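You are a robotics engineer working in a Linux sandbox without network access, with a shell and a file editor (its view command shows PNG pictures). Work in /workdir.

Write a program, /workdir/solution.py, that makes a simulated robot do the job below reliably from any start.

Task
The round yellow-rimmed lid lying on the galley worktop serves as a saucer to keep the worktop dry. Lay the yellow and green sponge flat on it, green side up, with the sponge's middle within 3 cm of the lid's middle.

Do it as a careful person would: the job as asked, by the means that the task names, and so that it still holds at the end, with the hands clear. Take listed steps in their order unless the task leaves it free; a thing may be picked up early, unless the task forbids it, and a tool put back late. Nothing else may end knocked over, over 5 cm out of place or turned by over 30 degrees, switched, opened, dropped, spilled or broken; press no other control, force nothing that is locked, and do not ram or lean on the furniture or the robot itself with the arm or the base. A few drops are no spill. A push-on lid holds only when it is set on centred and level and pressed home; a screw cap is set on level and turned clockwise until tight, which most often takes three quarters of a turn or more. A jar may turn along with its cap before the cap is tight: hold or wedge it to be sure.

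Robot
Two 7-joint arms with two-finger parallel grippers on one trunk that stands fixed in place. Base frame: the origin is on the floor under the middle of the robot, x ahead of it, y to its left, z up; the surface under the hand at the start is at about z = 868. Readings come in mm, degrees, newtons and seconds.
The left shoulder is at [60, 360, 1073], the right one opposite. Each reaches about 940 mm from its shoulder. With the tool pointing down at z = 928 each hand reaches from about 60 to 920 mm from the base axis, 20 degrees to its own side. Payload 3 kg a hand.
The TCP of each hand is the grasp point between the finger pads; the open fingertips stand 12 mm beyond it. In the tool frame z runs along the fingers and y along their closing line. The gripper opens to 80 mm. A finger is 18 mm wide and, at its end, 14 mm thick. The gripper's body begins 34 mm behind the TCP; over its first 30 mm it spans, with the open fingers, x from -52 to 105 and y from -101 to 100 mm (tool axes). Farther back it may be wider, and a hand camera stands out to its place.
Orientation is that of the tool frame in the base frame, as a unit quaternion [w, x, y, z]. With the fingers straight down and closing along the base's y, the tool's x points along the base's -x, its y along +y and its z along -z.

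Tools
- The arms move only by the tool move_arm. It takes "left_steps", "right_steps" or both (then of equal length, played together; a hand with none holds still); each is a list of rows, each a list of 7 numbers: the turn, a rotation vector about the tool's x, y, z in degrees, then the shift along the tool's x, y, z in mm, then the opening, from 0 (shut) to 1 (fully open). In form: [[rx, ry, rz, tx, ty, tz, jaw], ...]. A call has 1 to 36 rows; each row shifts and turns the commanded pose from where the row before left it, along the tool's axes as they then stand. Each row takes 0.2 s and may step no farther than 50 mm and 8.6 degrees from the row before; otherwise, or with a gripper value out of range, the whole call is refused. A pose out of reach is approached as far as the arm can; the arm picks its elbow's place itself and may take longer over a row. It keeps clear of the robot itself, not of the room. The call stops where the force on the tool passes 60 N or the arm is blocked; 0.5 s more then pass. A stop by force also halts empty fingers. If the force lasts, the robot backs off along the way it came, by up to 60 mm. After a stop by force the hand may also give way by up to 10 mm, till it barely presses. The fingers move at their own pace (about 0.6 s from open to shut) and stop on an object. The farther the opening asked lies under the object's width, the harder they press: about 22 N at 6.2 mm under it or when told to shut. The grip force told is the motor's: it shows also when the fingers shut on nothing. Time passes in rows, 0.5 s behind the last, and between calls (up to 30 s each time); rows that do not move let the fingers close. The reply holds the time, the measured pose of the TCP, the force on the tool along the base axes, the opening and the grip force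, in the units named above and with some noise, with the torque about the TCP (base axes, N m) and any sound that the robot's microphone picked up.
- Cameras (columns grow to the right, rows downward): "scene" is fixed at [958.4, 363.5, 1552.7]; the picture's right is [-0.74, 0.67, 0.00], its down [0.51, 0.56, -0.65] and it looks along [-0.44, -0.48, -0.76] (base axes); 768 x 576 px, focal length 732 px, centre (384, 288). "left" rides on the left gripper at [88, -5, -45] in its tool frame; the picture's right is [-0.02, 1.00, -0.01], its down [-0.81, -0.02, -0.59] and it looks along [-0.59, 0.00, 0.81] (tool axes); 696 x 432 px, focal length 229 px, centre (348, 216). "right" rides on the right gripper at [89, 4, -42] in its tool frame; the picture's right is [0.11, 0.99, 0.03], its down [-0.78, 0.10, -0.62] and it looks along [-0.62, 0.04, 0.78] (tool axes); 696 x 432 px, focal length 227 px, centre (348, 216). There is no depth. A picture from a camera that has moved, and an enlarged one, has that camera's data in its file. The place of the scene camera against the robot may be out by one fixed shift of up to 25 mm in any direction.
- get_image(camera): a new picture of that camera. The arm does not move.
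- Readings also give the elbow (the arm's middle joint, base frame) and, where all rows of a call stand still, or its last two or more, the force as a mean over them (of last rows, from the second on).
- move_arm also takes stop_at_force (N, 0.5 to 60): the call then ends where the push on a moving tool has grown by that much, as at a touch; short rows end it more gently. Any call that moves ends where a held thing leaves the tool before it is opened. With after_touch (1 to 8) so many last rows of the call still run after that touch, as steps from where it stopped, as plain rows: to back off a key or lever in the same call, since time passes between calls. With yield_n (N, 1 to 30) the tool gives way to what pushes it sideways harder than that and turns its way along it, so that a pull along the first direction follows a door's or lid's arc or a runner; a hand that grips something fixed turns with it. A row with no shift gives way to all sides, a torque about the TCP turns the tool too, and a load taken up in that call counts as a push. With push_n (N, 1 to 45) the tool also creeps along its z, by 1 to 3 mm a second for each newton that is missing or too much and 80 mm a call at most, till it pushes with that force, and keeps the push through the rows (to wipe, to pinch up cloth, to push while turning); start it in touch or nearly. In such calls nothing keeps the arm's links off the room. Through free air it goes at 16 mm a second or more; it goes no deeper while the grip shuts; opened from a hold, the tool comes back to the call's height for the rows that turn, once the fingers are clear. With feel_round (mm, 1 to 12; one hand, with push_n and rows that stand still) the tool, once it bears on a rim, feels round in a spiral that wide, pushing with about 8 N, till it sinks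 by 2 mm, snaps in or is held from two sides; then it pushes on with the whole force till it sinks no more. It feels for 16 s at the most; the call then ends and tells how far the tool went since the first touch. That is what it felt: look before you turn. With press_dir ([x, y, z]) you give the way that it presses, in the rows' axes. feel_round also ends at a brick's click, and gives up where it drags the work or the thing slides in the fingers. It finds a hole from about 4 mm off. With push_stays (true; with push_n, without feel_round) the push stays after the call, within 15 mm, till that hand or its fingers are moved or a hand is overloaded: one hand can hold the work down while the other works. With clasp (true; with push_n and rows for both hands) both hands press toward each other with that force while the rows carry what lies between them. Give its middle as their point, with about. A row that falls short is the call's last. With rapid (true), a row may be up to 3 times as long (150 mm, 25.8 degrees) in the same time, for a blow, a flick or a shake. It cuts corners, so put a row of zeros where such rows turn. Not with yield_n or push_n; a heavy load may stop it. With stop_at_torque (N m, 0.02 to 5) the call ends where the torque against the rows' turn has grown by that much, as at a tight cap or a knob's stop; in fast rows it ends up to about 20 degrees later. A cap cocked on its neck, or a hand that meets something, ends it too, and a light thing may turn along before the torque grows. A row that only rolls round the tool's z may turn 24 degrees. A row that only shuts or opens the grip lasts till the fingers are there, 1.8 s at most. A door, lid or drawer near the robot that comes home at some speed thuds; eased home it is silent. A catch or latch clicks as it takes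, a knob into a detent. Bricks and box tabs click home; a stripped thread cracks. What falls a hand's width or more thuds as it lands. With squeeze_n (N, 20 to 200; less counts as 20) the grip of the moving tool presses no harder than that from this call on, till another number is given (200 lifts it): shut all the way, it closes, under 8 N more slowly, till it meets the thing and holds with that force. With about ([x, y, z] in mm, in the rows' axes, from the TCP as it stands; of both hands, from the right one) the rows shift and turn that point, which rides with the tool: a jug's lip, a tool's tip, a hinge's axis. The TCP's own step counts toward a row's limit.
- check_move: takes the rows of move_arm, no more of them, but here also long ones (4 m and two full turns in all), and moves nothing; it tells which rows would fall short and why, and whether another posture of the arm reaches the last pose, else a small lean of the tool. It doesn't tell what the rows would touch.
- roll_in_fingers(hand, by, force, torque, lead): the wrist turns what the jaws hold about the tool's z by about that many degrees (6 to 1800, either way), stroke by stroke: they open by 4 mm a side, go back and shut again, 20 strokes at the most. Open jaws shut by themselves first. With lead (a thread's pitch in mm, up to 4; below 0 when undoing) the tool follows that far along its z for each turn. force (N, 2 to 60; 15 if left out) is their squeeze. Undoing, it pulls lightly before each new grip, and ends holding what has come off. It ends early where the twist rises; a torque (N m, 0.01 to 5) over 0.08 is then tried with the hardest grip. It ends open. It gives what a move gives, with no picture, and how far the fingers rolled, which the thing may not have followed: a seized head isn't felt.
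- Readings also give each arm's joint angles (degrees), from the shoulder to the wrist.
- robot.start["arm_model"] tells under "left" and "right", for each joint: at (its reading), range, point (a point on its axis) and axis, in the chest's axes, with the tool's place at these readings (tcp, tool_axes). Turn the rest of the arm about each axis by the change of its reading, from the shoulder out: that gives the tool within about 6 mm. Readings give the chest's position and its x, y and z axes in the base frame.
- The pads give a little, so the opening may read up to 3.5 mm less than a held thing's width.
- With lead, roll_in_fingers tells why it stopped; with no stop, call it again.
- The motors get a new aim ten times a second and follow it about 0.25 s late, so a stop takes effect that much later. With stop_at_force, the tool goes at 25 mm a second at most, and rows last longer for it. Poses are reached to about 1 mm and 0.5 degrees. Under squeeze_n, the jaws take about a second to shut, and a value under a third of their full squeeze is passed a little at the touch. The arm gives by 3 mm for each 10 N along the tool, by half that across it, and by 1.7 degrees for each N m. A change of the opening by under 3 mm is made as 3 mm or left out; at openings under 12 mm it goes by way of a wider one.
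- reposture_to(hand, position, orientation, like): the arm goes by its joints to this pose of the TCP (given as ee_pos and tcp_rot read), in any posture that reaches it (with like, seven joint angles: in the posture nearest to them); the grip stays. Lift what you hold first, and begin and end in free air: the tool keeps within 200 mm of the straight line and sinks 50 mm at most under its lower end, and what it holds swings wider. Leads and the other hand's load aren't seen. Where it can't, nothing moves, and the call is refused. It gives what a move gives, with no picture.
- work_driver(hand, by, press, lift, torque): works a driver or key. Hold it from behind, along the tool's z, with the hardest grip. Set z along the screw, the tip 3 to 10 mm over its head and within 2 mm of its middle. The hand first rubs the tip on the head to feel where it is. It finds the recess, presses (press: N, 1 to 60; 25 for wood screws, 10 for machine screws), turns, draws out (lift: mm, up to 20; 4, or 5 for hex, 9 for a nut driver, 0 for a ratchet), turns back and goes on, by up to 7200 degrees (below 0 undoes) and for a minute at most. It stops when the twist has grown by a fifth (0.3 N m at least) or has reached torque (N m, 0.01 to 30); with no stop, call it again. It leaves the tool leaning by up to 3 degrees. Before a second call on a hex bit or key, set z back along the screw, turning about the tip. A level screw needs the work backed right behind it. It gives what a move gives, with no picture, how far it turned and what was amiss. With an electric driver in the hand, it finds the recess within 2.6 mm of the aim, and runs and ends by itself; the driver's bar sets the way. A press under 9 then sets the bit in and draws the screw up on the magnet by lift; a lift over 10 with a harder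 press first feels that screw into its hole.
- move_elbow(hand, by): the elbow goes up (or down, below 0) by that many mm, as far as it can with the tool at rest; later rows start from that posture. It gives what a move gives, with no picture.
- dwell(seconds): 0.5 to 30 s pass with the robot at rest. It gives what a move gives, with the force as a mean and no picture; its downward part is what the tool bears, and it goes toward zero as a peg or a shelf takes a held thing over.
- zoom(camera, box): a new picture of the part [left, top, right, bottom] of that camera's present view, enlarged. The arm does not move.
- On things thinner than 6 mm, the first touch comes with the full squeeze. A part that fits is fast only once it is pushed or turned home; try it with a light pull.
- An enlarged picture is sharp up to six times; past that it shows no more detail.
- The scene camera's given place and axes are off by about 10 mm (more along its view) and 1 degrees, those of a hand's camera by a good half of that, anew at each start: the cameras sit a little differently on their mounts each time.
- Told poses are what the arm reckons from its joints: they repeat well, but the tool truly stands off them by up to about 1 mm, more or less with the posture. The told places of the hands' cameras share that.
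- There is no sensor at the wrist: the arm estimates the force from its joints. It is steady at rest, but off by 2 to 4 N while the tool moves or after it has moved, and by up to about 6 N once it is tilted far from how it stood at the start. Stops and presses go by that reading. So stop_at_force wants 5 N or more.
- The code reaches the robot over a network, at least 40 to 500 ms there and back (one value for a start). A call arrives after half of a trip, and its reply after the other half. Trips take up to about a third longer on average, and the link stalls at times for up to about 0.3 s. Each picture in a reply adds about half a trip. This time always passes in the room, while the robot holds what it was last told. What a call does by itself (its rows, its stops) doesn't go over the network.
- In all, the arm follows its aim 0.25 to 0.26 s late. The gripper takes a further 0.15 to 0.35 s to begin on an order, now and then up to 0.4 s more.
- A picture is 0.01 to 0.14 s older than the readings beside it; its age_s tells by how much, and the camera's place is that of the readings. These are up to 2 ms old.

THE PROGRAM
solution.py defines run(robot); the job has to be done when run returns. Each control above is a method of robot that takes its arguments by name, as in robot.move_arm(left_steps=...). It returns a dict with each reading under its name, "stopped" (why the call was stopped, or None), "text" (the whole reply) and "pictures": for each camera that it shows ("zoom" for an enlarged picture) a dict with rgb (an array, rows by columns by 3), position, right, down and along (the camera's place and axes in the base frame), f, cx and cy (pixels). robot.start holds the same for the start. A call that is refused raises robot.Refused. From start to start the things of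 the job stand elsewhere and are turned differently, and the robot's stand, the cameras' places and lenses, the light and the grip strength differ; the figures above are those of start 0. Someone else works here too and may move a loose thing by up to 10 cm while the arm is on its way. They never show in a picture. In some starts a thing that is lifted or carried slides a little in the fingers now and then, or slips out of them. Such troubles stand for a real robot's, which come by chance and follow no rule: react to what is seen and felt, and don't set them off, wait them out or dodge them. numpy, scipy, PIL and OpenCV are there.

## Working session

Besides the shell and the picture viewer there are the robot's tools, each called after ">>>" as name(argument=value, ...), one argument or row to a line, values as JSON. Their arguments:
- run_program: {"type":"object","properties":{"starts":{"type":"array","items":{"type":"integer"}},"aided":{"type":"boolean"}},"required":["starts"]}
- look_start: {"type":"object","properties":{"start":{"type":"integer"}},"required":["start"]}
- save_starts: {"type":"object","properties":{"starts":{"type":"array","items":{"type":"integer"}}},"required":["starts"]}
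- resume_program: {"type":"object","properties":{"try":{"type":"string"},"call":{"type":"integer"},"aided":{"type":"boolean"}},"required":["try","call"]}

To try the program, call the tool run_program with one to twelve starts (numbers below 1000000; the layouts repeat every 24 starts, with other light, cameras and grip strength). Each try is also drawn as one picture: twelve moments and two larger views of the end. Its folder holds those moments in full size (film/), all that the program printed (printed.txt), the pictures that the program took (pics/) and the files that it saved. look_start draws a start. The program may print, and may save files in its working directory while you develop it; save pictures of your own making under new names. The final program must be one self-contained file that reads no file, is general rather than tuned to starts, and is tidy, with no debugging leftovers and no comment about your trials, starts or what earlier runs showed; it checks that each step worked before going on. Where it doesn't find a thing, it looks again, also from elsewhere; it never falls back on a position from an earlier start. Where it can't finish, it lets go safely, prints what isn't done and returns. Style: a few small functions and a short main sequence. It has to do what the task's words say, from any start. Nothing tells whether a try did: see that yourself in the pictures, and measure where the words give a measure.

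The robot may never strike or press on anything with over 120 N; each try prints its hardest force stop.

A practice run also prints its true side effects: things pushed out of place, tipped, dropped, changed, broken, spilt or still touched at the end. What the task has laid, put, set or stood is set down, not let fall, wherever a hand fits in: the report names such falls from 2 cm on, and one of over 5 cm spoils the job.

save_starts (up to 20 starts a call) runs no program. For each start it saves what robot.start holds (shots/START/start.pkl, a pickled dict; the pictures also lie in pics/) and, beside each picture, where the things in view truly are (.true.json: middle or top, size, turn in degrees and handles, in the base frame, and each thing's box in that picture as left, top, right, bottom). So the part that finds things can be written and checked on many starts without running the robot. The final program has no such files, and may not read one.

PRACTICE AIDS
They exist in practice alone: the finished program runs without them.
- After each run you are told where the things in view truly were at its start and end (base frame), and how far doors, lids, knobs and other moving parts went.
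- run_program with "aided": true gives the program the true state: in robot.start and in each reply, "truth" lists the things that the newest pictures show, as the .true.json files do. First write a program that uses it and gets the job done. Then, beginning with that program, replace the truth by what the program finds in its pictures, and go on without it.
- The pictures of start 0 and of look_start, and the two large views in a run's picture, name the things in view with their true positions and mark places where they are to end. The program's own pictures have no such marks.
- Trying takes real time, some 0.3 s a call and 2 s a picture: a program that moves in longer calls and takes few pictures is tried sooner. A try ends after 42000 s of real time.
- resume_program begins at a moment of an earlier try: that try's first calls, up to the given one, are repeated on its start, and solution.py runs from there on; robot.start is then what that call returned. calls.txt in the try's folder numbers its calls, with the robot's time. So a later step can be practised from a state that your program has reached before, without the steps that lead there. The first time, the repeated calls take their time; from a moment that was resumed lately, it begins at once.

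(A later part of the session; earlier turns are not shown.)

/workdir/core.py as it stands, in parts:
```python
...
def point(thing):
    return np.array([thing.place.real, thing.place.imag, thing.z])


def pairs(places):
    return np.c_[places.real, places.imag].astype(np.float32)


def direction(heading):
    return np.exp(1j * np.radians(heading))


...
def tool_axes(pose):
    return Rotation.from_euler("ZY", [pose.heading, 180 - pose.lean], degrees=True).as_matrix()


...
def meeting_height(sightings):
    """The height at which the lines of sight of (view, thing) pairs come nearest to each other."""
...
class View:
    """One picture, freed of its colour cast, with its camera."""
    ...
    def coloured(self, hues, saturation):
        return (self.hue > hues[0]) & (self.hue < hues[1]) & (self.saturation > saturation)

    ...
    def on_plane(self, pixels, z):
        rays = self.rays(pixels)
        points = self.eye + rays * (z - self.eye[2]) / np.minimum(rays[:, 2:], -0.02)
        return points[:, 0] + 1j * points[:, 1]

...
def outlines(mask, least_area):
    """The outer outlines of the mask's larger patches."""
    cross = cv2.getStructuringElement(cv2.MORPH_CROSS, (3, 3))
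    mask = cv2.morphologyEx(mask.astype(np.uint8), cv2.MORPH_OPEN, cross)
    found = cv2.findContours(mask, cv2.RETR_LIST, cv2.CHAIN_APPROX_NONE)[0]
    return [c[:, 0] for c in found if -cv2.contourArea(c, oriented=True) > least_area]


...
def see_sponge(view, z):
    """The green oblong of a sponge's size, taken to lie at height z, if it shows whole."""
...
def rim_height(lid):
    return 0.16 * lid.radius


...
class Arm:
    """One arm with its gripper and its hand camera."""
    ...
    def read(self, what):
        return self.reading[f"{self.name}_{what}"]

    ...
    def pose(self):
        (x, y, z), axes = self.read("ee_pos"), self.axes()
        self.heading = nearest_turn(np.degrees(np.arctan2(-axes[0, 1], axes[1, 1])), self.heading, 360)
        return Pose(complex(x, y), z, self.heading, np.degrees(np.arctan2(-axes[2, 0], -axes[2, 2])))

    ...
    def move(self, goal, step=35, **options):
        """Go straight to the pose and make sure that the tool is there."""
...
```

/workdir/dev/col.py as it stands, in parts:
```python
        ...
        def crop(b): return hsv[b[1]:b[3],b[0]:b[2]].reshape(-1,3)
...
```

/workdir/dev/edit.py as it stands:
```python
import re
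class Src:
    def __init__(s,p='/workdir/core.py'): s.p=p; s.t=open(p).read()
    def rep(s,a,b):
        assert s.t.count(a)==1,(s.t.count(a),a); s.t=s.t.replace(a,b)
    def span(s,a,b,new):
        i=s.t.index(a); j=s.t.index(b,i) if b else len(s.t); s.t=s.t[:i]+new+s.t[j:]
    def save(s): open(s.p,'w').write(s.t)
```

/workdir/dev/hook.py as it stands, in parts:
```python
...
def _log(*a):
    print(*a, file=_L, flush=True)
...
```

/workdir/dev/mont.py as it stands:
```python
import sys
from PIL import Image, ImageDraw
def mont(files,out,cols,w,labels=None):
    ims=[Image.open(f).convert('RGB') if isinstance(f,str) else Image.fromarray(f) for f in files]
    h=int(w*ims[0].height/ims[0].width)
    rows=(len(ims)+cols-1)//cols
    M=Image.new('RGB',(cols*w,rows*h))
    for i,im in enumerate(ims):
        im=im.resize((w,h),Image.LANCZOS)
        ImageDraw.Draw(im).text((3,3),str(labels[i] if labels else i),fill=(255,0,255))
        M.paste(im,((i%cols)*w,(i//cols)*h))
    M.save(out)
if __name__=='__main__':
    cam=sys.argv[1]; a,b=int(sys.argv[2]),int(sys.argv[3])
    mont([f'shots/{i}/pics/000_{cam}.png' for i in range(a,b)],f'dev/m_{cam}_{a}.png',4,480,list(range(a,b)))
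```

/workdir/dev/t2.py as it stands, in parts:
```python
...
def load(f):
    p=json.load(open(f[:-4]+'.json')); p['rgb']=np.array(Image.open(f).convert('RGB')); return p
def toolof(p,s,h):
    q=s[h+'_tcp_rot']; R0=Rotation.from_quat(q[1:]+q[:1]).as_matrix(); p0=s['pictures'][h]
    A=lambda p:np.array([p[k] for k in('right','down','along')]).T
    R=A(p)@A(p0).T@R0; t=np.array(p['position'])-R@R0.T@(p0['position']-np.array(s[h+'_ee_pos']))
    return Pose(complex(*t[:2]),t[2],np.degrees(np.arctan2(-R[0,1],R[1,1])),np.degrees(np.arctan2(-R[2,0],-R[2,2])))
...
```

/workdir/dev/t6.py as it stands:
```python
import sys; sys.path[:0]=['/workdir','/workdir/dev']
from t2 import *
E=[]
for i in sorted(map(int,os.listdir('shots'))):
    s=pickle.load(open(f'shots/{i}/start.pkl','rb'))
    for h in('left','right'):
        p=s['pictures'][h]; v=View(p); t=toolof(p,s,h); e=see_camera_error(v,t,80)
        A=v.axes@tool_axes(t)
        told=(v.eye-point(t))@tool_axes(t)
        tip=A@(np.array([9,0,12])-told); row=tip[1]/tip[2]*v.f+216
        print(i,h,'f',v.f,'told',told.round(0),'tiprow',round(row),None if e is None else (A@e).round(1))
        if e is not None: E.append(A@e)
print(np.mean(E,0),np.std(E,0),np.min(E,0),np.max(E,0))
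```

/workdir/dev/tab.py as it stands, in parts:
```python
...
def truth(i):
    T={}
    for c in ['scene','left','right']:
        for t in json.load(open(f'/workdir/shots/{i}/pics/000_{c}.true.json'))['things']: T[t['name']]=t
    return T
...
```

>>> save_starts(
  starts=[720023,300001,300002,300003,300004,300005,300006,300007,300008,300009,300010,300011,300012,300013,300014,300015,300016,300017,300018,300019],
)

```text
shots/720023: start.pkl, pics/000_scene.true.json, pics/000_right.true.json, pics/000_left.true.json
shots/300001: start.pkl, pics/000_scene.true.json, pics/000_right.true.json, pics/000_left.true.json
shots/300002: start.pkl, pics/000_scene.true.json, pics/000_right.true.json, pics/000_left.true.json
shots/300003: start.pkl, pics/000_scene.true.json, pics/000_right.true.json, pics/000_left.true.json
shots/300004: start.pkl, pics/000_scene.true.json, pics/000_right.true.json, pics/000_left.true.json
shots/300005: start.pkl, pics/000_scene.true.json, pics/000_right.true.json, pics/000_left.true.json
shots/300006: start.pkl, pics/000_scene.true.json, pics/000_right.true.json, pics/000_left.true.json
shots/300007: start.pkl, pics/000_scene.true.json, pics/000_right.true.json, pics/000_left.true.json
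shots/300008: start.pkl, pics/000_scene.true.json, pics/000_right.true.json, pics/000_left.true.json
shots/300009: start.pkl, pics/000_scene.true.json, pics/000_right.true.json, pics/000_left.true.json
shots/300010: start.pkl, pics/000_scene.true.json, pics/000_right.true.json, pics/000_left.true.json
shots/300011: start.pkl, pics/000_scene.true.json, pics/000_right.true.json, pics/000_left.true.json
shots/300012: start.pkl, pics/000_scene.true.json, pics/000_right.true.json, pics/000_left.true.json
shots/300013: start.pkl, pics/000_scene.true.json, pics/000_right.true.json, pics/000_left.true.json
shots/300014: start.pkl, pics/000_scene.true.json, pics/000_right.true.json, pics/000_left.true.json
shots/300015: start.pkl, pics/000_scene.true.json, pics/000_right.true.json, pics/000_left.true.json
shots/300016: start.pkl, pics/000_scene.true.json, pics/000_right.true.json, pics/000_left.true.json
shots/300017: start.pkl, pics/000_scene.true.json, pics/000_right.true.json, pics/000_left.true.json
shots/300018: start.pkl, pics/000_scene.true.json, pics/000_right.true.json, pics/000_left.true.json
shots/300019: start.pkl, pics/000_scene.true.json, pics/000_right.true.json, pics/000_left.true.json
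```

```bash
cd /workdir && cat > dev/t7.py <<'E'
import sys; sys.path[:0]=['/workdir','/workdir/dev']
from t2 import *
s=pickle.load(open('shots/720023/start.pkl','rb'))
for f in ['004','024']:
    p=load(f'runs/007_start720023/pics/{f}_right.png'); view=View(p); tool=toolof(p,s,'right')
    axes = tool_axes(tool)
    told = (view.eye - point(tool)) @ axes
    print(told, view.axes@axes)
    contrast = cv2.morphologyEx(np.log(view.grey), cv2.MORPH_GRADIENT, np.ones((5, 5)))
    for level in np.geomspace(15, 120, 22):
      for outline in outlines(view.grey < level, 400):
        rays = view.rays(outline) @ axes
        slopes = rays[:, 1:] / np.maximum(-rays[:, :1], 0.1)
        y, z = (told[1:] + slopes * told[0]).T
        if outline[:,1].min()<380: continue
        print(round(level),'y',y.mean().round(),'zmax',z.max().round(),'ptp',np.ptp(y).round(),np.ptp(z).round(),'sharp',np.percentile(contrast[outline[:, 1], outline[:, 0]], 35).round(2),'solid',round(cv2.contourArea(outline)/cv2.contourArea(cv2.convexHull(outline)),2))
im=Image.open('runs/007_start720023/pics/004_right.png').crop((0,330,696,432)).resize((1392,204)); im2=Image.open('runs/007_start720023/pics/002_left.png').crop((0,280,696,432)).resize((1392,304))
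o=Image.new('RGB',(1392,508)); o.paste(im,(0,0)); o.paste(im2,(0,204)); o.save('dev/t.png')
E
python dev/t7.py
```

```text
[ 93.50549049   1.74371011 -41.69594639] [[ 0.04862608  0.9988247   0.0023933 ]
 [-0.86354325  0.04324659 -0.50239343]
 [-0.50197842  0.02230852  0.86470288]]
45 y -59.0 zmax 1.0 ptp 11.0 9.0 sharp 0.1 solid 0.61
49 y 56.0 zmax 3.0 ptp 12.0 8.0 sharp 0.08 solid 0.88
49 y -58.0 zmax 1.0 ptp 12.0 9.0 sharp 0.16 solid 0.93
54 y 52.0 zmax 3.0 ptp 18.0 8.0 sharp 0.18 solid 0.85
54 y -57.0 zmax 1.0 ptp 12.0 9.0 sharp 0.22 solid 0.95
60 y 52.0 zmax 3.0 ptp 20.0 8.0 sharp 0.28 solid 0.97
60 y -54.0 zmax 2.0 ptp 20.0 9.0 sharp 0.14 solid 0.96
66 y 53.0 zmax 3.0 ptp 20.0 9.0 sharp 0.35 solid 0.97
66 y -54.0 zmax 2.0 ptp 21.0 9.0 sharp 0.19 solid 0.98
73 y 52.0 zmax 3.0 ptp 20.0 9.0 sharp 0.37 solid 0.97
73 y -54.0 zmax 2.0 ptp 21.0 9.0 sharp 0.2 solid 0.98
81 y 52.0 zmax 3.0 ptp 20.0 9.0 sharp 0.37 solid 0.97
81 y -54.0 zmax 2.0 ptp 21.0 9.0 sharp 0.2 solid 0.98
89 y 53.0 zmax 3.0 ptp 20.0 9.0 sharp 0.37 solid 0.98
89 y -54.0 zmax 2.0 ptp 21.0 9.0 sharp 0.2 solid 0.98
98 y 53.0 zmax 3.0 ptp 20.0 9.0 sharp 0.37 solid 0.98
98 y -54.0 zmax 2.0 ptp 21.0 9.0 sharp 0.2 solid 0.98
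109 y 52.0 zmax 4.0 ptp 21.0 9.0 sharp 0.38 solid 0.97
109 y -54.0 zmax 2.0 ptp 22.0 9.0 sharp 0.2 solid 0.98
120 y 52.0 zmax 4.0 ptp 21.0 9.0 sharp 0.38 solid 0.98
120 y -54.0 zmax 2.0 ptp 22.0 9.0 sharp 0.2 solid 0.98
[ 93.49562334   1.81592719 -41.6920234 ] [[ 0.04788421  0.99885496  0.00257606]
 [-0.86356695  0.04265767 -0.50236825]
 [-0.5018977   0.0218641   0.86465107]]
40 y -48.0 zmax 1.0 ptp 8.0 9.0 sharp 0.22 solid 0.91
45 y 52.0 zmax 3.0 ptp 18.0 8.0 sharp 0.11 solid 0.53
45 y -53.0 zmax 1.0 ptp 20.0 9.0 sharp 0.1 solid 0.78
49 y 53.0 zmax 3.0 ptp 19.0 8.0 sharp 0.13 solid 0.94
49 y -54.0 zmax 1.0 ptp 21.0 9.0 sharp 0.29 solid 0.98
54 y 52.0 zmax 3.0 ptp 20.0 8.0 sharp 0.17 solid 0.98
54 y -54.0 zmax 1.0 ptp 21.0 9.0 sharp 0.3 solid 0.97
60 y 52.0 zmax 3.0 ptp 20.0 9.0 sharp 0.18 solid 0.97
60 y -54.0 zmax 2.0 ptp 21.0 9.0 sharp 0.3 solid 0.97
66 y 52.0 zmax 3.0 ptp 20.0 9.0 sharp 0.19 solid 0.97
66 y -54.0 zmax 2.0 ptp 21.0 9.0 sharp 0.31 solid 0.98
73 y 52.0 zmax 3.0 ptp 20.0 9.0 sharp 0.18 solid 0.97
73 y -54.0 zmax 2.0 ptp 21.0 9.0 sharp 0.31 solid 0.98
81 y 52.0 zmax 3.0 ptp 21.0 9.0 sharp 0.21 solid 0.97
81 y -54.0 zmax 2.0 ptp 21.0 9.0 sharp 0.32 solid 0.98
89 y 52.0 zmax 3.0 ptp 21.0 9.0 sharp 0.23 solid 0.98
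89 y -54.0 zmax 2.0 ptp 22.0 9.0 sharp 0.32 solid 0.97
98 y 52.0 zmax 3.0 ptp 21.0 9.0 sharp 0.23 solid 0.98
98 y -54.0 zmax 2.0 ptp 22.0 9.0 sharp 0.33 solid 0.98
109 y 52.0 zmax 4.0 ptp 21.0 9.0 sharp 0.25 solid 0.97
109 y -54.0 zmax 2.0 ptp 22.0 9.0 sharp 0.33 solid 0.98
120 y 52.0 zmax 4.0 ptp 21.0 9.0 sharp 0.25 solid 0.97
120 y -54.0 zmax 2.0 ptp 22.0 9.0 sharp 0.36 solid 0.98
```

View /workdir/dev/t.png

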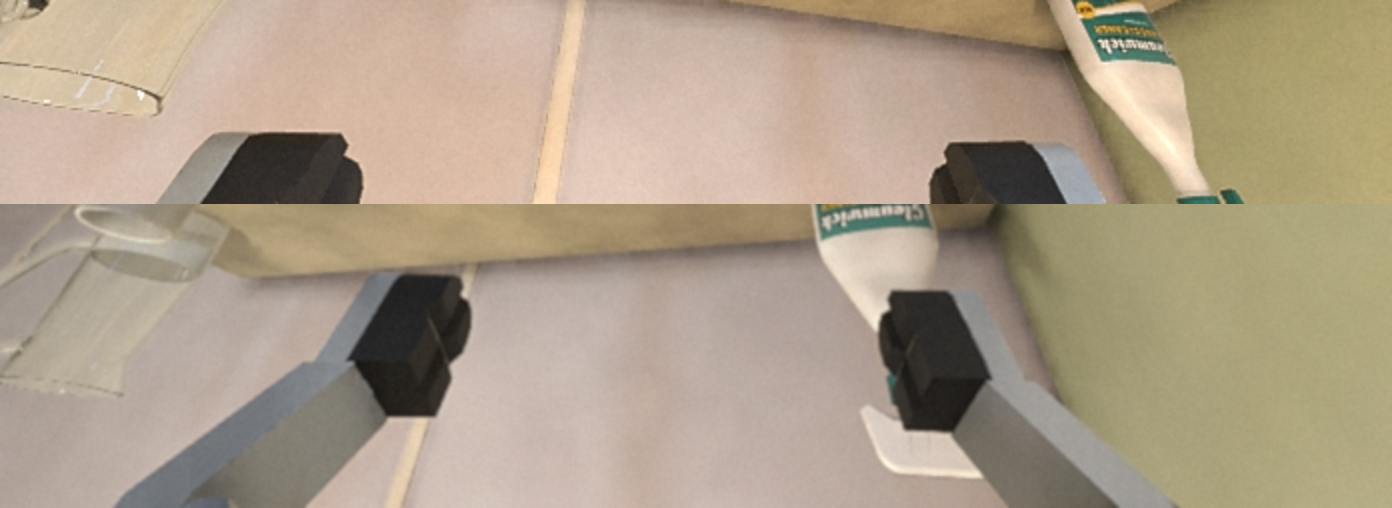

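```bash
cd /workdir && cp core.py dev/core_007.py && cat > dev/e10.py <<'E'
import sys; sys.path.insert(0,'/workdir/dev')
from edit import Src
s=Src()
s.rep('''for o in outlines(view.grey < level, 400)):''','''for o in outlines(view.grey < level, 300)):''')
s.rep('''        side, sharpness = y.mean() > 0, np.percentile(contrast[outline[:, 1], outline[:, 0]], 35)
''','''        column, row = outline[outline[:, 1] < len(contrast) - 2].T
        least_length = 10 if len(row) == len(outline) else 4    # the picture's edge may cut a pad short
        side, sharpness = y.mean() > 0, np.percentile(contrast[row, column], 35)
''')
s.rep('''        if solid and placed and 12 < np.ptp(y) < 30 and 10 < np.ptp(z) < 35 and sharpness > sharpest[side]:
''','''        sized = 12 < np.ptp(y) < 30 and least_length < np.ptp(z) < 35
        if solid and placed and sized and sharpness > sharpest[side]:
''')
s.rep('''if 68 < length < 125 and 44 < width < 85 and''','''if 62 < length < 145 and 40 < width < 98 and''')
s.rep('''def see_known_lid(view''','''def support(lid, place):
    """How far above the worktop a thing rests at this place."""
    return rim_height(lid) if abs(place - lid.place) < lid.radius else 0


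def see_known_lid(view''')
s.rep('''    if lid and abs(sponge.place - lid.place) < lid.radius:
        sponge = see_sponge(view, sponge.z + rim_height(lid))
    return lid and sponge and (lid, sponge)
''','''    sponge = lid and see_sponge(view, sponge.z + support(lid, sponge.place))
    return sponge and (lid, sponge)
''')
s.rep('''    spot, rise = (scene.lid.place, rim_height(scene.lid)) if plan.spot is None else (plan.spot, 0)
''','''    spot = scene.lid.place if plan.spot is None else plan.spot
    rise = support(scene.lid, spot) - support(scene.lid, scene.sponge.place)
''')
s.rep('''    z = meeting_height(sightings)
    first, second''','''    z = meeting_height(sightings)
    if not arm.camera_errors:       # an unchecked camera is off mostly along its view
        for view, _ in sightings:
            view.eye += view.axes[2] * (scene.sponge.z - z) / view.axes[2, 2]
        z = scene.sponge.z
    first, second''')
s.rep("abs(z - scene.sponge.z) > 15","abs(z - scene.sponge.z) > 20")
s.save()
E
python dev/e10.py && python dev/t6.py > dev/t6.txt; grep -c None dev/t6.txt; tail -42 dev/t6.txt; grep -h '|' runs/007_*/log.txt | grep -v 'sponge->' | cut -c1-200 | head
```

```text
13
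39 right f 220.6 told [ 87.  -5. -43.] tiprow 281 [-1.7 -4.4 -0.2]
300001 left f 212.2 told [ 89.  -3. -46.] tiprow 280 [ 4.2 -1.4 -1.2]
300001 right f 252.8 told [ 91.  -4. -45.] tiprow 303 [-0.5  3.9 15.4]
300002 left f 227.7 told [ 90.  -5. -43.] tiprow 290 [-1.3  0.7 -0.1]
300002 right f 243.6 told [ 91.  -3. -45.] tiprow 331 [ 9.8 -3.2  3.2]
300003 left f 221.8 told [ 93.  -8. -44.] tiprow 319 [ 0.1 -0.7  1.6]
300003 right f 226.0 told [ 88.   3. -46.] tiprow 301 [-7.4  3.2  4.8]
300004 left f 266.4 told [ 86.   4. -41.] tiprow 296 [-3.8 -2.1 -2.8]
300004 right f 231.7 told [ 88.   2. -41.] tiprow 294 [ 7.4  2.5 -3.4]
300005 left f 241.6 told [ 92.  -4. -42.] tiprow 318 [ 1.3  2.4 12. ]
300005 right f 256.0 told [ 92.  -2. -42.] tiprow 299 [-4.4  3.2 -4.9]
300006 left f 248.8 told [ 88.   3. -42.] tiprow 296 None
300006 right f 241.4 told [ 93.   5. -46.] tiprow 320 [-8.2 -3.3  9.5]
300007 left f 259.0 told [ 94.   4. -44.] tiprow 326 None
300007 right f 238.1 told [ 92.  -5. -42.] tiprow 323 [1.1 3.6 9.1]
300008 left f 258.5 told [ 91.   1. -43.] tiprow 338 [-1.8 -2.7 -1.4]
300008 right f 234.9 told [ 92.   4. -41.] tiprow 295 [1.3 3.7 0.4]
300009 left f 259.8 told [ 94.  -4. -44.] tiprow 307 [-1.9 -0.7  7.7]
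300009 right f 221.1 told [ 85.   3. -45.] tiprow 272 [-0.7 -1.6  0.2]
300010 left f 232.6 told [ 89.  -6. -43.] tiprow 321 [ 0.  -4.9  0.8]
300010 right f 232.8 told [ 84.   7. -42.] tiprow 315 [-4.3  7.7 -0.1]
300011 left f 263.2 told [ 94.  -7. -46.] tiprow 315 [-1.8  5.   3.3]
300011 right f 239.5 told [ 90.   0. -46.] tiprow 285 [-4.4 -4.6  1.4]
300012 left f 213.2 told [ 89.   3. -47.] tiprow 277 None
300012 right f 261.4 told [ 89.   6. -42.] tiprow 335 [ 5.4 -0.6 12.7]
300013 left f 222.9 told [ 85.   1. -43.] tiprow 303 [-8.  -4.4  4.9]
300013 right f 235.3 told [ 87.  -4. -41.] tiprow 297 [ 2.1 -0.4  5.7]
300014 left f 223.5 told [ 88.   4. -46.] tiprow 301 [-3.6 -6.2 12.8]
300014 right f 247.8 told [ 92.  -2. -46.] tiprow 316 [-0.2  4.3 -6.3]
300015 left f 249.1 told [ 90.  -5. -45.] tiprow 332 [ 1.1 -3.2  6.5]
300015 right f 262.0 told [ 89.   3. -42.] tiprow 344 [-0.7 -2.6 -2. ]
300016 left f 253.9 told [ 90.   0. -45.] tiprow 330 None
300016 right f 254.1 told [ 93.  -4. -41.] tiprow 303 [2.6 6.5 7.5]
300017 left f 254.3 told [ 86.  -8. -43.] tiprow 311 [-3.7  0.5 18.3]
300017 right f 253.8 told [ 83.   6. -41.] tiprow 310 [-5.1 -4.7  4.6]
300018 left f 211.3 told [ 94.   1. -44.] tiprow 284 [ 3.2 -1.  12.4]
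300018 right f 220.2 told [ 91.   2. -42.] tiprow 299 [ 3.  -2.8  6.6]
300019 left f 216.1 told [ 89.  -4. -44.] tiprow 280 [ 1.7 -4.   3.9]
300019 right f 265.8 told [ 93.   0. -43.] tiprow 326 [-5.6 -0.  -1.2]
720023 left f 249.7 told [ 92.   0. -43.] tiprow 330 None
720023 right f 266.6 told [ 93.   2. -42.] tiprow 354 [-0.3  1.2 23.6]
[-0.64281348  0.03502079  2.22821647] [3.58136685 3.60447212 7.04309581] [ -8.63398879  -7.99212617 -15.24188764] [ 9.80644215 12.20769221 23.57456297]
```

```bash
cd /workdir && cat dev/tab.py dev/t4.py; ls runs/007_start240009 ; cat shots/300001/pics/000_left.true.json | head -c 900
```

```text
import json,pickle,numpy as np,sys
def truth(i):
    T={}
    for c in ['scene','left','right']:
        for t in json.load(open(f'/workdir/shots/{i}/pics/000_{c}.true.json'))['things']: T[t['name']]=t
    return T
if __name__=='__main__':
  for i in range(40):
    T=truth(i); s=pickle.load(open(f'shots/{i}/start.pkl','rb'))
    sp=T['sponge']; c=np.array(sp['corners']) if 'corners' in sp else None
    a=c[1]-c[0]; b=c[2]-c[1]
    f=lambda v:[int(x) for x in v]
    print(i,'sp',f(sp['centre']),sp['top_z'],'%.0fx%.0f'%(np.linalg.norm(a[:2]),np.linalg.norm(b[:2])),'yaw %.0f'%np.degrees(np.arctan2(b[1],b[0])),'lid',f(T['lid']['centre']),T['lid']['size'][0],f(T['lid']['foot_top_z']),'mug',f(T['mug']['centre'][:2]) if 'mug' in T else None,'jug',f(T['water jug']['centre'][:2]) if 'water jug' in T else None,'spr',f(T['spray bottle trigger']['centre']) if 'spray bottle trigger' in T else None,'L',f(s['left_ee_pos']),'R',f(s['right_ee_pos']))
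  names=set()
  for i in range(40): names|=set(truth(i))
  print(names)
import sys,re; sys.path[:0]=['/workdir','/workdir/dev']
from t2 import *
from tab import truth
import time
SH=[]
src=open('core.py').read().replace("    best = shares.argmax()\n","    best = shares.argmax(); SH.append((shares[best], shares[abs(middles-middles[best])>90].max(initial=0)))\n")
G={'SH':SH}; exec(src,G)
for d in sorted(glob.glob(sys.argv[1])):
    i=int(d.split('start')[1]); T=truth(i%24); L=T['lid']['centre']
    log=open(d+'/log.txt').read(); m=re.search(r'survey \S+ Lid\((\S+),(\S+),(\S+)\).*Sponge\((\S+?),',log)
    lid=Lid(complex(m[1]),float(m[2]),float(m[3])); o=f"{i} first survey sponge off {abs(complex(m[4])-complex(*T['sponge']['centre'][:2])):.0f} z {lid.z-L[2]:.0f}|"
    for h in('left','right'):
        F=sorted(glob.glob(f'{d}/pics/*{h}.png')); v=G['View'](load(F[-1] if i!=114 else F[5 if h=='left' else 3]))
        r=G['see_both'](v,lid)
        o+=f" {h} {np.round(SH[-1],2)} "+(f"{np.round(r[1].place-r[0].place)}" if r else 'None')
    print(o)
calls.txt
film
film.png
log.txt
map1.png
map2.png
pics
printed.txt
scene1.pkl
scene2.pkl
solution.py
{"time_s": 0.0, "things": [{"name": "sponge", "centre": [699.0, 214.0, 936.0], "corners": [[644.0, 208.0, 949.0], [683.0, 161.0, 922.0], [754.0, 219.0, 922.0], [715.0, 267.0, 937.0]], "top_z": 952.0, "box": [254, 205, 320, 263]}, {"name": "lid", "centre": [733.0, -95.0, 924.0], "size": [121.0, 121.0, 10.0], "yaw": 88.0, "tilt": 0, "foot_top_z": [919.0, 929.0], "box": [79, 199, 160, 252]}, {"name": "mug", "centre": [721.0, -395.0, 968.0], "size": [119.0, 80.0, 98.0], "yaw": -175.0, "tilt": 0, "foot_top_z": [919.0, 1017.0], "handles": [[666.0, -400.0, 976.0]]}, {"name": "top galley unit drawer", "centre": [741.0, 243.0, 796.0], "handles":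 [[527.0, 249.0, 813.0]], "moves": "slides", "axis": [-1.0, 0.03, 0.0], "now": 0.0, "shut_open": [0.0, 406.0], "box": [142, 105, 478, 167]}]}
```

```bash
cd /workdir && cat > dev/t8.py <<'E'
import sys,re; sys.path[:0]=['/workdir','/workdir/dev']
from t2 import *
from tab import truth
T_fill=[];n=0
for d in sorted(glob.glob(sys.argv[1])):
    i=int(d.split('start')[1]); T=truth(i%24); L=complex(*T['lid']['centre'][:2]); S=complex(*T['sponge']['centre'][:2]); z=T['sponge']['top_z']-4
    for f in sorted(glob.glob(d+'/pics/*t.png'))[:14]:
        v=View(load(f)); n+=1
        for o in outlines(v.coloured((95,178),.17),80):
            e=pairs(v.on_plane(o,z)); m,(l,w),_=cv2.minAreaRect(e); l,w=max(l,w),min(l,w); fill=cv2.contourArea(e)/(l*w+1e-9); m=complex(*m)
            if 62<l<145 and 40<w<98:
                if min(abs(m-L),abs(m-S))>60:
                    if fill>.68: print('FALSE',f[5:],np.round(m),round(l),round(w),round(fill,2))
                else: T_fill.append((round(fill,2),f[5:],round(l),round(w)))
print(n,sorted(T_fill)[:15])
E
python dev/t8.py 'runs/00[567]_*'
```

```text
FALSE 005_start14/pics/026_right.png (821-48j) 75 68 0.85
FALSE 007_start240021/pics/027_left.png (757-58j) 133 89 0.86
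FALSE 007_start480003/pics/024_right.png (753+120j) 79 70 0.76
356 [(0.42, '006_start109/pics/023_right.png', 91, 62), (0.62, '006_start108/pics/024_right.png', 107, 71), (0.68, '005_start20/pics/004_right.png', 116, 62), (0.7, '007_start240018/pics/000_right.png', 90, 61), (0.73, '005_start8/pics/000_right.png', 91, 67), (0.8, '005_start3/pics/023_right.png', 67, 63), (0.81, '005_start8/pics/004_right.png', 93, 62), (0.81, '005_start9/pics/024_left.png', 100, 67), (0.82, '006_start119/pics/026_left.png', 69, 50), (0.82, '007_start240014/pics/027_right.png', 79, 72), (0.84, '005_start2/pics/000_right.png', 75, 66), (0.84, '007_start240014/pics/006_right.png', 94, 61), (0.85, '006_start111/pics/000_right.png', 104, 67), (0.86, '005_start14/pics/004_right.png', 97, 65), (0.86, '005_start21/pics/004_right.png', 96, 62)]
```

```bash
cd /workdir && cat > dev/fault.py <<'E'

# ======== development fault injection
FAULTS = "@@"
_once = set()
def _first(k):
    if k in _F and k not in _once:
        _once.add(k); _log("FAULT", k); return True
def _rnd(lo, hi):
    d = _rng.uniform(lo, hi) * direction(_rng.uniform(0, 360)); _log("by", np.round(d)); print("fault by", np.round(d)); return d
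_survey, _measure, _plan, _carry, _cam, _play = survey, measure_sponge, plan_carry, carry, see_camera_error, Arm.play
def survey(*a):
    s = _survey(*a)
    if _first("A"): s = s._replace(lid=s.lid._replace(place=s.lid.place + _rnd(40, 100)))
    if _first("B"): s = s._replace(sponge=s.sponge._replace(place=s.sponge.place + _rnd(20, 100)))
    return s
def measure_sponge(*a):
    s = _measure(*a)
    return s._replace(place=s.place + _rnd(20, 60)) if _first("C") else s
def plan_carry(arms, scene, spot):
    if spot is None and (_first("E") or _first("F")): return None
    if spot is not None and "F" in _F and "F2" not in _once: _once.add("F2"); return None
    return _plan(arms, scene, spot)
def carry(arms, scene, plan, grip):
    p = _carry(arms, scene, plan, grip)
    if _first("G"):
        d = _rnd(25, 70); p = p._replace(place=p.place + d); plan.arm.move(plan.arm.pose()._replace(place=p.place))
    return p
def see_camera_error(*a):
    return None if "H" in _F else _cam(*a)
def _p(self, steps, **o):
    if self.loaded and len(steps) > 6 and _first("D"):
        k = max(1, int(len(steps) * _rng.uniform(0.3, 0.95))); _play(self, steps[:k], **o)
        _play(self, [[0] * 6 + [1.0]]); self.robot.dwell(seconds=0.5); _play(self, [[0] * 6 + [1.0]]); _play(self, [[0] * 5 + [-10, 1.0]]); _play(self, [[0] * 6 + [steps[0][6]]])
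        return "the held thing left the tool"
    return _play(self, steps, **o)
Arm.play = _p
_run2 = run
def run(robot):
    global _F, _rng
    seed = int(robot.start["pictures"]["left"]["f"] * 10 + robot.start["pictures"]["right"]["f"] * 1000)
    _rng = np.random.default_rng(seed)
    _F = _rng.choice(FAULTS.split(","))
    print("fault", _F)
    _run2(robot)
E
cat > dev/mk.sh <<'E'
#!/bin/bash
cd /workdir
if [ -n "$1" ]; then (cat core.py dev/hook.py; sed "s/@@/$1/" dev/fault.py) > solution.py; else cat core.py dev/hook.py > solution.py; fi
python -c "import ast;ast.parse(open('solution.py').read())"
E
chmod +x dev/mk.sh; dev/mk.sh AB,AH,AC,A
```

```text
(no output)
```

>>> run_program(
  starts=[720023,300001,300002,300003,300004,300005,300006,300007,300008,300014,300015,300017],
  aided=true,
)

```text
start 720023: the program ran to its end; ended at 64 s after 66 calls; force stops 0; side effects: none; picture: runs/009_start720023/film.png
truly, at the start (base frame, mm): sponge middle [643.0, 83.0, 973.0]; lid middle [772.0, -103.0, 961.0], turned 89.0 degrees; mug middle [715.0, -408.0, 1006.0], turned 176.0 degrees; spray bottle middle [904.0, 393.0, 1107.0], turned -86.0 degrees; top galley unit drawer middle [779.0, 245.0, 829.0], slid to 0.0 (shut 0.0, open 417.0)
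truly, at the end (base frame, mm): sponge middle [760.0, -96.0, 983.0]; lid middle [772.0, -103.0, 961.0], turned 89.0 degrees; mug middle [715.0, -408.0, 1006.0], turned 176.0 degrees
truly, parts that move: top galley unit drawer slides from 0 (shut) to 417 (open) mm: 0 at the start, 0 to 0 on the way, 0 at the end; spray bottle trigger turns from 0 (shut) to 20 (open) degrees: -0 at the start, -0 to -0 on the way, -0 at the end; second galley unit drawer slides from 0 (shut) to 417 (open) mm: 0 at the start, 0 to 0 on the way, 0 at the end
fault AH
fault by (-0-42j)
Done: the sponge lies green side up on the lid, 12 mm from its middle.

start 300001: the program ran to its end; ended at 46 s after 34 calls; force stops 0; side effects: none; picture: runs/009_start300001/film.png
truly, at the start (base frame, mm): sponge middle [699.0, 214.0, 936.0]; lid middle [733.0, -95.0, 924.0], turned 88.0 degrees; mug middle [721.0, -395.0, 968.0], turned -175.0 degrees; top galley unit drawer middle [741.0, 243.0, 796.0], slid to 0.0 (shut 0.0, open 406.0)
truly, at the end (base frame, mm): sponge middle [725.0, -90.0, 945.0]; lid middle [733.0, -95.0, 924.0], turned 88.0 degrees; mug middle [721.0, -395.0, 968.0], turned -175.0 degrees
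truly, parts that move: top galley unit drawer slides from 0 (shut) to 406 (open) mm: 0 at the start, 0 to 0 on the way, 0 at the end; second galley unit drawer slides from 0 (shut) to 406 (open) mm: 0 at the start, 0 to 0 on the way, 0 at the end; third galley unit drawer slides from 0 (shut) to 406 (open) mm: 0 at the start, 0 to 0 on the way, 0 at the end
fault A
fault by (54+18j)
Done: the sponge lies green side up on the lid, 9 mm from its middle.

start 300002: the program ran to its end; ended at 80 s after 46 calls; force stops 0; side effects: none; picture: runs/009_start300002/film.png
truly, at the start (base frame, mm): sponge middle [658.0, 232.0, 873.0]; lid middle [748.0, -44.0, 862.0], turned 92.0 degrees; mug middle [802.0, -261.0, 903.0], turned 135.0 degrees; water jug middle [936.0, -405.0, 958.0], turned -132.0 degrees
truly, at the end (base frame, mm): sponge middle [751.0, -45.0, 882.0]; lid middle [748.0, -44.0, 862.0], turned 92.0 degrees; spray bottle trigger middle [855.0, 463.0, 1083.0], turned to -0.0 degrees (shut 0.0, open 20.0); mug middle [802.0, -261.0, 903.0], turned 135.0 degrees
truly, parts that move: spray bottle trigger turns from 0 (shut) to 20 (open) degrees: -0 at the start, -0 to -0 on the way, -0 at the end; top galley unit drawer slides from 0 (shut) to 378 (open) mm: 0 at the start, 0 to 0 on the way, 0 at the end; second galley unit drawer slides from 0 (shut) to 378 (open) mm: 0 at the start, 0 to 0 on the way, 0 at the end; third galley unit drawer slides from 0 (shut) to 378 (open) mm: 0 at the start, 0 to 0 on the way, 0 at the end
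fault AC
fault by (18+66j)
fault by (-27-48j)
Setback: the left arm stopped in row 8 (left hand): the force on the tool changed by as much as was asked; the commanded pose now lies on the row's line, as far along as the tool got.
Done: the sponge lies green side up on the lid, 1 mm from its middle.

start 300003: the program ran to its end; ended at 85 s after 65 calls; force stops 0; side effects: none; picture: runs/009_start300003/film.png
truly, at the start (base frame, mm): sponge middle [562.0, 210.0, 857.0]; lid middle [713.0, 62.0, 846.0], turned 97.0 degrees; mug middle [675.0, -161.0, 886.0], turned 130.0 degrees; water jug middle [798.0, -285.0, 940.0], turned -66.0 degrees; spray bottle trigger middle [765.0, 562.0, 1039.0], turned to -0.0 degrees (shut 0.0, open 20.0); spray bottle middle [792.0, 544.0, 960.0], turned -35.0 degrees
truly, at the end (base frame, mm): sponge middle [712.0, 53.0, 866.0]; lid middle [713.0, 62.0, 846.0], turned 97.0 degrees; mug middle [675.0, -161.0, 886.0], turned 130.0 degrees; water jug middle [798.0, -285.0, 940.0], turned -66.0 degrees; spray bottle trigger middle [765.0, 562.0, 1039.0], turned to -0.0 degrees (shut 0.0, open 20.0)
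truly, parts that move: spray bottle trigger turns from 0 (shut) to 20 (open) degrees: -0 at the start, -0 to -0 on the way, -0 at the end; top galley unit drawer slides from 0 (shut) to 371 (open) mm: 0 at the start, 0 to 0 on the way, 0 at the end; second galley unit drawer slides from 0 (shut) to 371 (open) mm: 0 at the start, 0 to 0 on the way, 0 at the end; third galley unit drawer slides from 0 (shut) to 371 (open) mm: 0 at the start, 0 to 0 on the way, 0 at the end
fault AH
fault by (-30-92j)
Done: the sponge lies green side up on the lid, 7 mm from its middle.

start 300004: the program ran to its end; ended at 72 s after 46 calls; force stops 0; side effects: none; picture: runs/009_start300004/film.png
truly, at the start (base frame, mm): sponge middle [758.0, 199.0, 950.0]; lid middle [802.0, -81.0, 938.0], turned 85.0 degrees; mug middle [824.0, -363.0, 982.0], turned 102.0 degrees; spray bottle middle [962.0, 308.0, 1065.0], turned -106.0 degrees
truly, at the end (base frame, mm): sponge middle [801.0, -80.0, 960.0]; lid middle [802.0, -81.0, 938.0], turned 85.0 degrees
truly, parts that move: spray bottle trigger turns from 0 (shut) to 20 (open) degrees: -0 at the start, -0 to -0 on the way, -0 at the end; top galley unit drawer slides from 0 (shut) to 409 (open) mm: 0 at the start, 0 to 0 on the way, 0 at the end; second galley unit drawer slides from 0 (shut) to 409 (open) mm: 0 at the start, 0 to 0 on the way, 0 at the end
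fault AC
fault by (-35+92j)
fault by (33-9j)
Setback: the left arm stopped in row 8 (left hand): the force on the tool changed by as much as was asked; the commanded pose now lies on the row's line, as far along as the tool got.
Done: the sponge lies green side up on the lid, 2 mm from its middle.

start 300005: the program ran to its end; ended at 72 s after 65 calls; force stops 0; side effects: none; picture: runs/009_start300005/film.png
truly, at the start (base frame, mm): sponge middle [685.0, 21.0, 868.0]; lid middle [721.0, -127.0, 857.0], turned 87.0 degrees; mug middle [596.0, -333.0, 897.0], turned 130.0 degrees; spray bottle middle [898.0, 224.0, 981.0], turned -108.0 degrees; top galley unit drawer middle [738.0, 183.0, 740.0], slid to 0.0 (shut 0.0, open 372.0); water jug middle [654.0, -569.0, 952.0], turned -139.0 degrees
truly, at the end (base frame, mm): sponge middle [733.0, -131.0, 877.0]; lid middle [721.0, -127.0, 857.0], turned 87.0 degrees; mug middle [596.0, -333.0, 897.0], turned 130.0 degrees; water jug middle [654.0, -569.0, 952.0], turned -139.0 degrees
truly, parts that move: top galley unit drawer slides from 0 (shut) to 372 (open) mm: 0 at the start, 0 to 0 on the way, 0 at the end; spray bottle trigger turns from 0 (shut) to 20 (open) degrees: -0 at the start, -0 to -0 on the way, -0 at the end; second galley unit drawer slides from 0 (shut) to 372 (open) mm: 0 at the start, 0 to 0 on the way, 0 at the end; third galley unit drawer slides from 0 (shut) to 372 (open) mm: 0 at the start, 0 to 0 on the way, 0 at the end
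fault AH
fault by (31+64j)
Done: the sponge lies green side up on the lid, 9 mm from its middle.

start 300006: the program ran to its end; ended at 73 s after 65 calls; force stops 0; side effects: none; picture: runs/009_start300006/film.png
truly, at the start (base frame, mm): sponge middle [791.0, 148.0, 884.0]; lid middle [767.0, -46.0, 873.0], turned 92.0 degrees; spray bottle trigger middle [900.0, 402.0, 1070.0], turned to -0.0 degrees (shut 0.0, open 20.0); mug middle [847.0, -257.0, 914.0], turned 177.0 degrees; spray bottle middle [931.0, 391.0, 989.0], turned -18.0 degrees; top galley unit drawer middle [756.0, 269.0, 754.0], slid to 0.0 (shut 0.0, open 378.0); water jug middle [896.0, -499.0, 969.0], turned -165.0 degrees
truly, at the end (base frame, mm): sponge middle [769.0, -48.0, 893.0]; lid middle [768.0, -46.0, 873.0], turned 92.0 degrees
truly, parts that move: spray bottle trigger turns from 0 (shut) to 20 (open) degrees: -0 at the start, -0 to -0 on the way, -0 at the end; top galley unit drawer slides from 0 (shut) to 378 (open) mm: 0 at the start, 0 to 0 on the way, 0 at the end; second galley unit drawer slides from 0 (shut) to 378 (open) mm: 0 at the start, 0 to 0 on the way, 0 at the end; third galley unit drawer slides from 0 (shut) to 378 (open) mm: 0 at the start, 0 to 0 on the way, 0 at the end
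fault AH
fault by (5-73j)
Done: the sponge lies green side up on the lid, 2 mm from its middle.

start 300007: the program ran to its end; ended at 59 s after 52 calls; force stops 0; side effects: none; picture: runs/009_start300007/film.png
truly, at the start (base frame, mm): sponge middle [719.0, 149.0, 900.0]; lid middle [772.0, 4.0, 889.0], turned 92.0 degrees; mug middle [755.0, -228.0, 930.0], turned 131.0 degrees
truly, at the end (base frame, mm): sponge middle [774.0, 2.0, 909.0]; lid middle [772.0, 4.0, 889.0], turned 92.0 degrees; mug middle [755.0, -228.0, 930.0], turned 131.0 degrees
truly, parts that move: spray bottle trigger turns from 0 (shut) to 20 (open) degrees: -0 at the start, -0 to -0 on the way, -0 at the end; top galley unit drawer slides from 0 (shut) to 385 (open) mm: 0 at the start, 0 to 0 on the way, 0 at the end; second galley unit drawer slides from 0 (shut) to 385 (open) mm: 0 at the start, 0 to 0 on the way, 0 at the end
fault AC
fault by (79-1j)
fault by (-50+28j)
Setback: the fingers missed the sponge.
Done: the sponge lies green side up on the lid, 4 mm from its middle.

start 300008: the program ran to its end; ended at 58 s after 46 calls; force stops 0; side effects: none; picture: runs/009_start300008/film.png
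truly, at the start (base frame, mm): sponge middle [760.0, 245.0, 838.0]; lid middle [778.0, -81.0, 827.0], turned 85.0 degrees; mug middle [746.0, -347.0, 867.0], turned 157.0 degrees
truly, at the end (base frame, mm): sponge middle [779.0, -83.0, 847.0]; lid middle [778.0, -81.0, 827.0], turned 85.0 degrees; mug middle [746.0, -347.0, 867.0], turned 157.0 degrees
truly, parts that move: spray bottle trigger turns from 0 (shut) to 20 (open) degrees: -0 at the start, -0 to -0 on the way, -0 at the end; top galley unit drawer slides from 0 (shut) to 364 (open) mm: 0 at the start, 0 to 0 on the way, 0 at the end; second galley unit drawer slides from 0 (shut) to 364 (open) mm: 0 at the start, 0 to 0 on the way, 0 at the end; third galley unit drawer slides from 0 (shut) to 364 (open) mm: 0 at the start, 0 to 0 on the way, 0 at the end
fault AC
fault by (-5+84j)
fault by (26+42j)
Setback: the left arm stopped in row 9 (left hand): the force on the tool changed by as much as was asked; the commanded pose now lies on the row's line, as far along as the tool got.
Done: the sponge lies green side up on the lid, 3 mm from its middle.

start 300014: the program ran to its end; ended at 194 s after 126 calls; force stops 0; side effects: none; picture: runs/009_start300014/film.png
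truly, at the start (base frame, mm): sponge middle [930.0, 82.0, 977.0]; lid middle [760.0, -67.0, 965.0], turned 88.0 degrees; top galley unit drawer middle [770.0, 286.0, 832.0], slid to 0.0 (shut 0.0, open 423.0)
truly, at the end (base frame, mm): sponge middle [765.0, -81.0, 987.0]; lid middle [760.0, -68.0, 965.0], turned 88.0 degrees
truly, parts that move: top galley unit drawer slides from 0 (shut) to 423 (open) mm: 0 at the start, 0 to 0 on the way, 0 at the end; spray bottle trigger turns from 0 (shut) to 20 (open) degrees: -0 at the start, -0 to -0 on the way, -0 at the end; second galley unit drawer slides from 0 (shut) to 423 (open) mm: 0 at the start, 0 to 0 on the way, 0 at the end
fault AH
fault by (-18+42j)
Setback: the views of the lid disagree.
Done: the sponge lies green side up on the lid, 13 mm from its middle.

start 300015: the program ran to its end; ended at 65 s after 42 calls; force stops 0; side effects: none; picture: runs/009_start300015/film.png
truly, at the start (base frame, mm): sponge middle [728.0, 208.0, 937.0]; lid middle [766.0, -132.0, 925.0], turned 89.0 degrees; mug middle [753.0, -423.0, 969.0], turned 111.0 degrees; spray bottle middle [880.0, 273.0, 1058.0], turned -84.0 degrees; top galley unit drawer middle [768.0, 208.0, 797.0], slid to 0.0 (shut 0.0, open 408.0)
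truly, at the end (base frame, mm): sponge middle [768.0, -132.0, 947.0]; lid middle [766.0, -132.0, 925.0], turned 89.0 degrees; spray bottle trigger middle [877.0, 311.0, 1150.0], turned to -0.0 degrees (shut 0.0, open 20.0); mug middle [753.0, -423.0, 969.0], turned 111.0 degrees
truly, parts that move: top galley unit drawer slides from 0 (shut) to 408 (open) mm: 0 at the start, 0 to 0 on the way, 0 at the end; spray bottle trigger turns from 0 (shut) to 20 (open) degrees: -0 at the start, -0 to -0 on the way, -0 at the end; second galley unit drawer slides from 0 (shut) to 408 (open) mm: 0 at the start, 0 to 0 on the way, 0 at the end; third galley unit drawer slides from 0 (shut) to 408 (open) mm: 0 at the start, 0 to 0 on the way, 0 at the end
fault AB
fault by (-70-12j)
fault by (35-85j)
Setback: the sponge is not where it was.
Done: the sponge lies green side up on the lid, 1 mm from its middle.

start 300017: the program ran to its end; ended at 49 s after 42 calls; force stops 0; side effects: none; picture: runs/009_start300017/film.png
truly, at the start (base frame, mm): sponge middle [813.0, 50.0, 972.0]; lid middle [772.0, -92.0, 960.0], turned 86.0 degrees; mug middle [684.0, -369.0, 1005.0], turned 141.0 degrees
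truly, at the end (base frame, mm): sponge middle [769.0, -89.0, 982.0]; lid middle [772.0, -92.0, 960.0], turned 86.0 degrees; mug middle [684.0, -369.0, 1005.0], turned 141.0 degrees; water jug middle [693.0, -581.0, 1066.0], turned -149.0 degrees
truly, parts that move: spray bottle trigger turns from 0 (shut) to 20 (open) degrees: -0 at the start, -0 to -0 on the way, -0 at the end; top galley unit drawer slides from 0 (shut) to 420 (open) mm: 0 at the start, 0 to 0 on the way, 0 at the end; second galley unit drawer slides from 0 (shut) to 420 (open) mm: 0 at the start, 0 to 0 on the way, 0 at the end
fault AB
fault by (-28+84j)
fault by (-35+67j)
Setback: the sponge is not where it was.
Done: the sponge lies green side up on the lid, 3 mm from its middle.
```

```bash
cd /workdir && grep -v see_camera runs/009_start300014/log.txt | sed 's/ j \[.*el \[[^]]*\]//' | cut -c1-200 | sed -n 10,75p; dev/mk.sh D,D,G,G,E,F
```

```text
mv 25.1 r [469, -299, 1323] gap 80.0 0.0 Fz -0.3  
see_known_lid Lid(766.8-76.5j,962.5,66.9)true [760.0, -67.0, 965.0] 
see_known_lid Lid(754.3-76.5j,962.5,66.9)true [760.0, -67.0, 965.0] 
survey 957.1 Lid(760.5-76.5j,962.5,66.9) true [760.0, -67.0, 965.0]  Sponge(930.3+70.7j,988.5,135.4,101.3,65.7) true [930.0, 82.0, 977.0] 994.0
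FAULT A
by (-18+42j)
plan_carry Plan(left,-224.6,-47.0,-28.0,10.0,None)
mv 31.7 l [470, 300, 1287] gap 80.0 0.1 Fz 1.2  
mv 34.5 l [470, 299, 1276] gap 80.0 0.1 Fz 0.5  
mv 38.1 l [830, 72, 1277] gap 80.0 0.1 Fz -1.3  
mv 40.5 l [832, 72, 1035] gap 80.0 0.1 Fz 0.5  
mv 42.4 l [865, 121, 1034] gap 80.0 0.0 Fz 0.4  
measure_sponge Sponge(924.3+80.6j,988.5,136.8,102.4,70.3)true [930.0, 82.0, 977.0] 994.0
mv 44.1 l [880, 116, 1011] gap 80.0 0.1 Fz 0.2  
mv 46.6 l [903, 100, 983] gap 80.0 0.0 Fz -0.2  
mv 48.0 l [903, 100, 984] gap 47.6 6.7 Fz 1.2 stopped in row 1 (left hand): the held thing left the tool; the commanded pose is now the measured one  |sponge->[930, 79, 978]
mv 50.8 l [904, 100, 1013] gap 47.6 5.9 Fz 0.8   |sponge->[931, 79, 1005]
mv 54.3 l [720, -19, 1014] gap 47.6 5.7 Fz 0.5   |sponge->[747, -40, 1006]
see_known_lid Nonetrue [760.0, -67.0, 965.0] 
see_known_lid Lid(753.3-73.3j,962.5,66.9)true [760.0, -67.0, 965.0] 
mv 57.2 l [730, -58, 1013] gap 47.6 5.9 Fz 0.4   |sponge->[757, -78, 1005]
see_known_lid Nonetrue [760.0, -67.0, 965.0] 
see_known_lid Nonetrue [760.0, -67.0, 965.0] 
mv 60.1 l [686, -126, 1012] gap 47.6 5.3 Fz 0.2   |sponge->[713, -147, 1004]
see_known_lid Lid(759.3-56.5j,962.5,66.9)true [760.0, -67.0, 965.0] 
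mv 62.9 l [736, -40, 1014] gap 47.6 6.0 Fz 0.1   |sponge->[763, -61, 1006]
see_known_lid Nonetrue [760.0, -67.0, 965.0] 
see_known_lid Lid(751.9-72.6j,962.5,66.9)true [760.0, -67.0, 965.0] 
mv 65.3 l [730, -56, 1013] gap 47.6 6.3 Fz 0.0   |sponge->[757, -77, 1005]
see_known_lid Nonetrue [760.0, -67.0, 965.0] 
see_known_lid Nonetrue [760.0, -67.0, 965.0] 
mv 68.3 l [686, -123, 1013] gap 47.6 5.7 Fz 0.7   |sponge->[713, -144, 1005]
see_known_lid Lid(756.7-59.2j,962.5,66.9)true [760.0, -67.0, 965.0] 
SETBACK carry the views of the lid disagree
mv 72.8 l [903, 99, 1014] gap 47.6 5.9 Fz 1.5   |sponge->[930, 79, 1005]
mv 75.5 l [904, 99, 983] gap 47.6 6.2 Fz 2.7   |sponge->[931, 78, 977]
mv 77.1 l [904, 99, 981] gap 79.6 0.1 Fz 0.4  
mv 80.1 l [858, 129, 1032] gap 79.6 0.1 Fz 1.5  
mv 82.3 l [858, 129, 1277] gap 79.6 0.0 Fz -0.6  
mv 85.8 l [470, 299, 1277] gap 79.6 0.0 Fz 0.2  
mv 90.7 l [470, 299, 1278] gap 79.6 0.0 Fz -1.2  
mv 92.5 l [470, 299, 1277] gap 79.6 0.0 Fz -0.1  
mv 95.4 l [619, 199, 1346] gap 79.6 0.0 Fz -0.4  
mv 97.8 l [480, 190, 1317] gap 79.6 0.0 Fz -0.4  
mv 100.4 l [620, 319, 1338] gap 79.6 0.0 Fz -0.4  
mv 102.2 r [470, -300, 1277] gap 80.0 0.1 Fz 1.8  
mv 104.8 r [620, -200, 1347] gap 80.0 0.1 Fz 1.0  
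mv 107.3 r [480, -190, 1317] gap 80.0 0.0 Fz 1.8  
mv 109.9 r [620, -320, 1338] gap 80.0 0.1 Fz 0.1  
mv 112.3 l [470, 301, 1276] gap 79.6 0.1 Fz -0.9  
mv 114.3 r [470, -302, 1276] gap 80.0 0.1 Fz 0.6  
see_known_lid Lid(767.6-78.2j,962.5,66.9)true [760.0, -67.0, 965.0] 
see_known_lid Lid(751.3-75.1j,962.5,66.9)true [760.0, -67.0, 965.0] 
survey 957.1 Lid(759.5-76.6j,962.5,66.9) true [760.0, -67.0, 965.0]  Sponge(929.2+66.6j,988.5,139.9,100.3,64.7) true [931.0, 78.0, 977.0] 994.0
plan_carry Plan(left,-220.1,-47.0,-28.0,0.0,None)
mv 120.6 l [471, 300, 1277] gap 79.6 0.0 Fz 1.1  
mv 122.9 l [471, 300, 1276] gap 79.6 0.1 Fz 0.0  
mv 128.9 l [828, 77, 1280] gap 79.6 0.0 Fz 0.9  
mv 132.1 l [828, 74, 1034] gap 79.6 0.0 Fz -1.1  
mv 134.6 l [866, 119, 1034] gap 79.6 0.1 Fz -0.3  
measure_sponge Sponge(925.2+78.5j,988.5,139.4,102.9,70.1)true [931.0, 78.0, 977.0] 994.0
mv 136.9 l [882, 118, 1012] gap 79.6 0.2 Fz -0.5  
mv 139.6 l [904, 96, 983] gap 79.6 0.0 Fz 1.6  
mv 141.1 l [904, 96, 983] gap 47.2 5.6 Fz 3.0 stopped in row 1 (left hand): the held thing left the tool; the commanded pose is now the measured one  |sponge->[930, 74, 978]
mv 144.8 l [904, 95, 1012] gap 47.2 5.9 Fz 1.6   |sponge->[930, 73, 1005]
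mv 148.4 l [738, -57, 1012] gap 47.2 6.0 Fz 0.3   |sponge->[765, -79, 1004]
```

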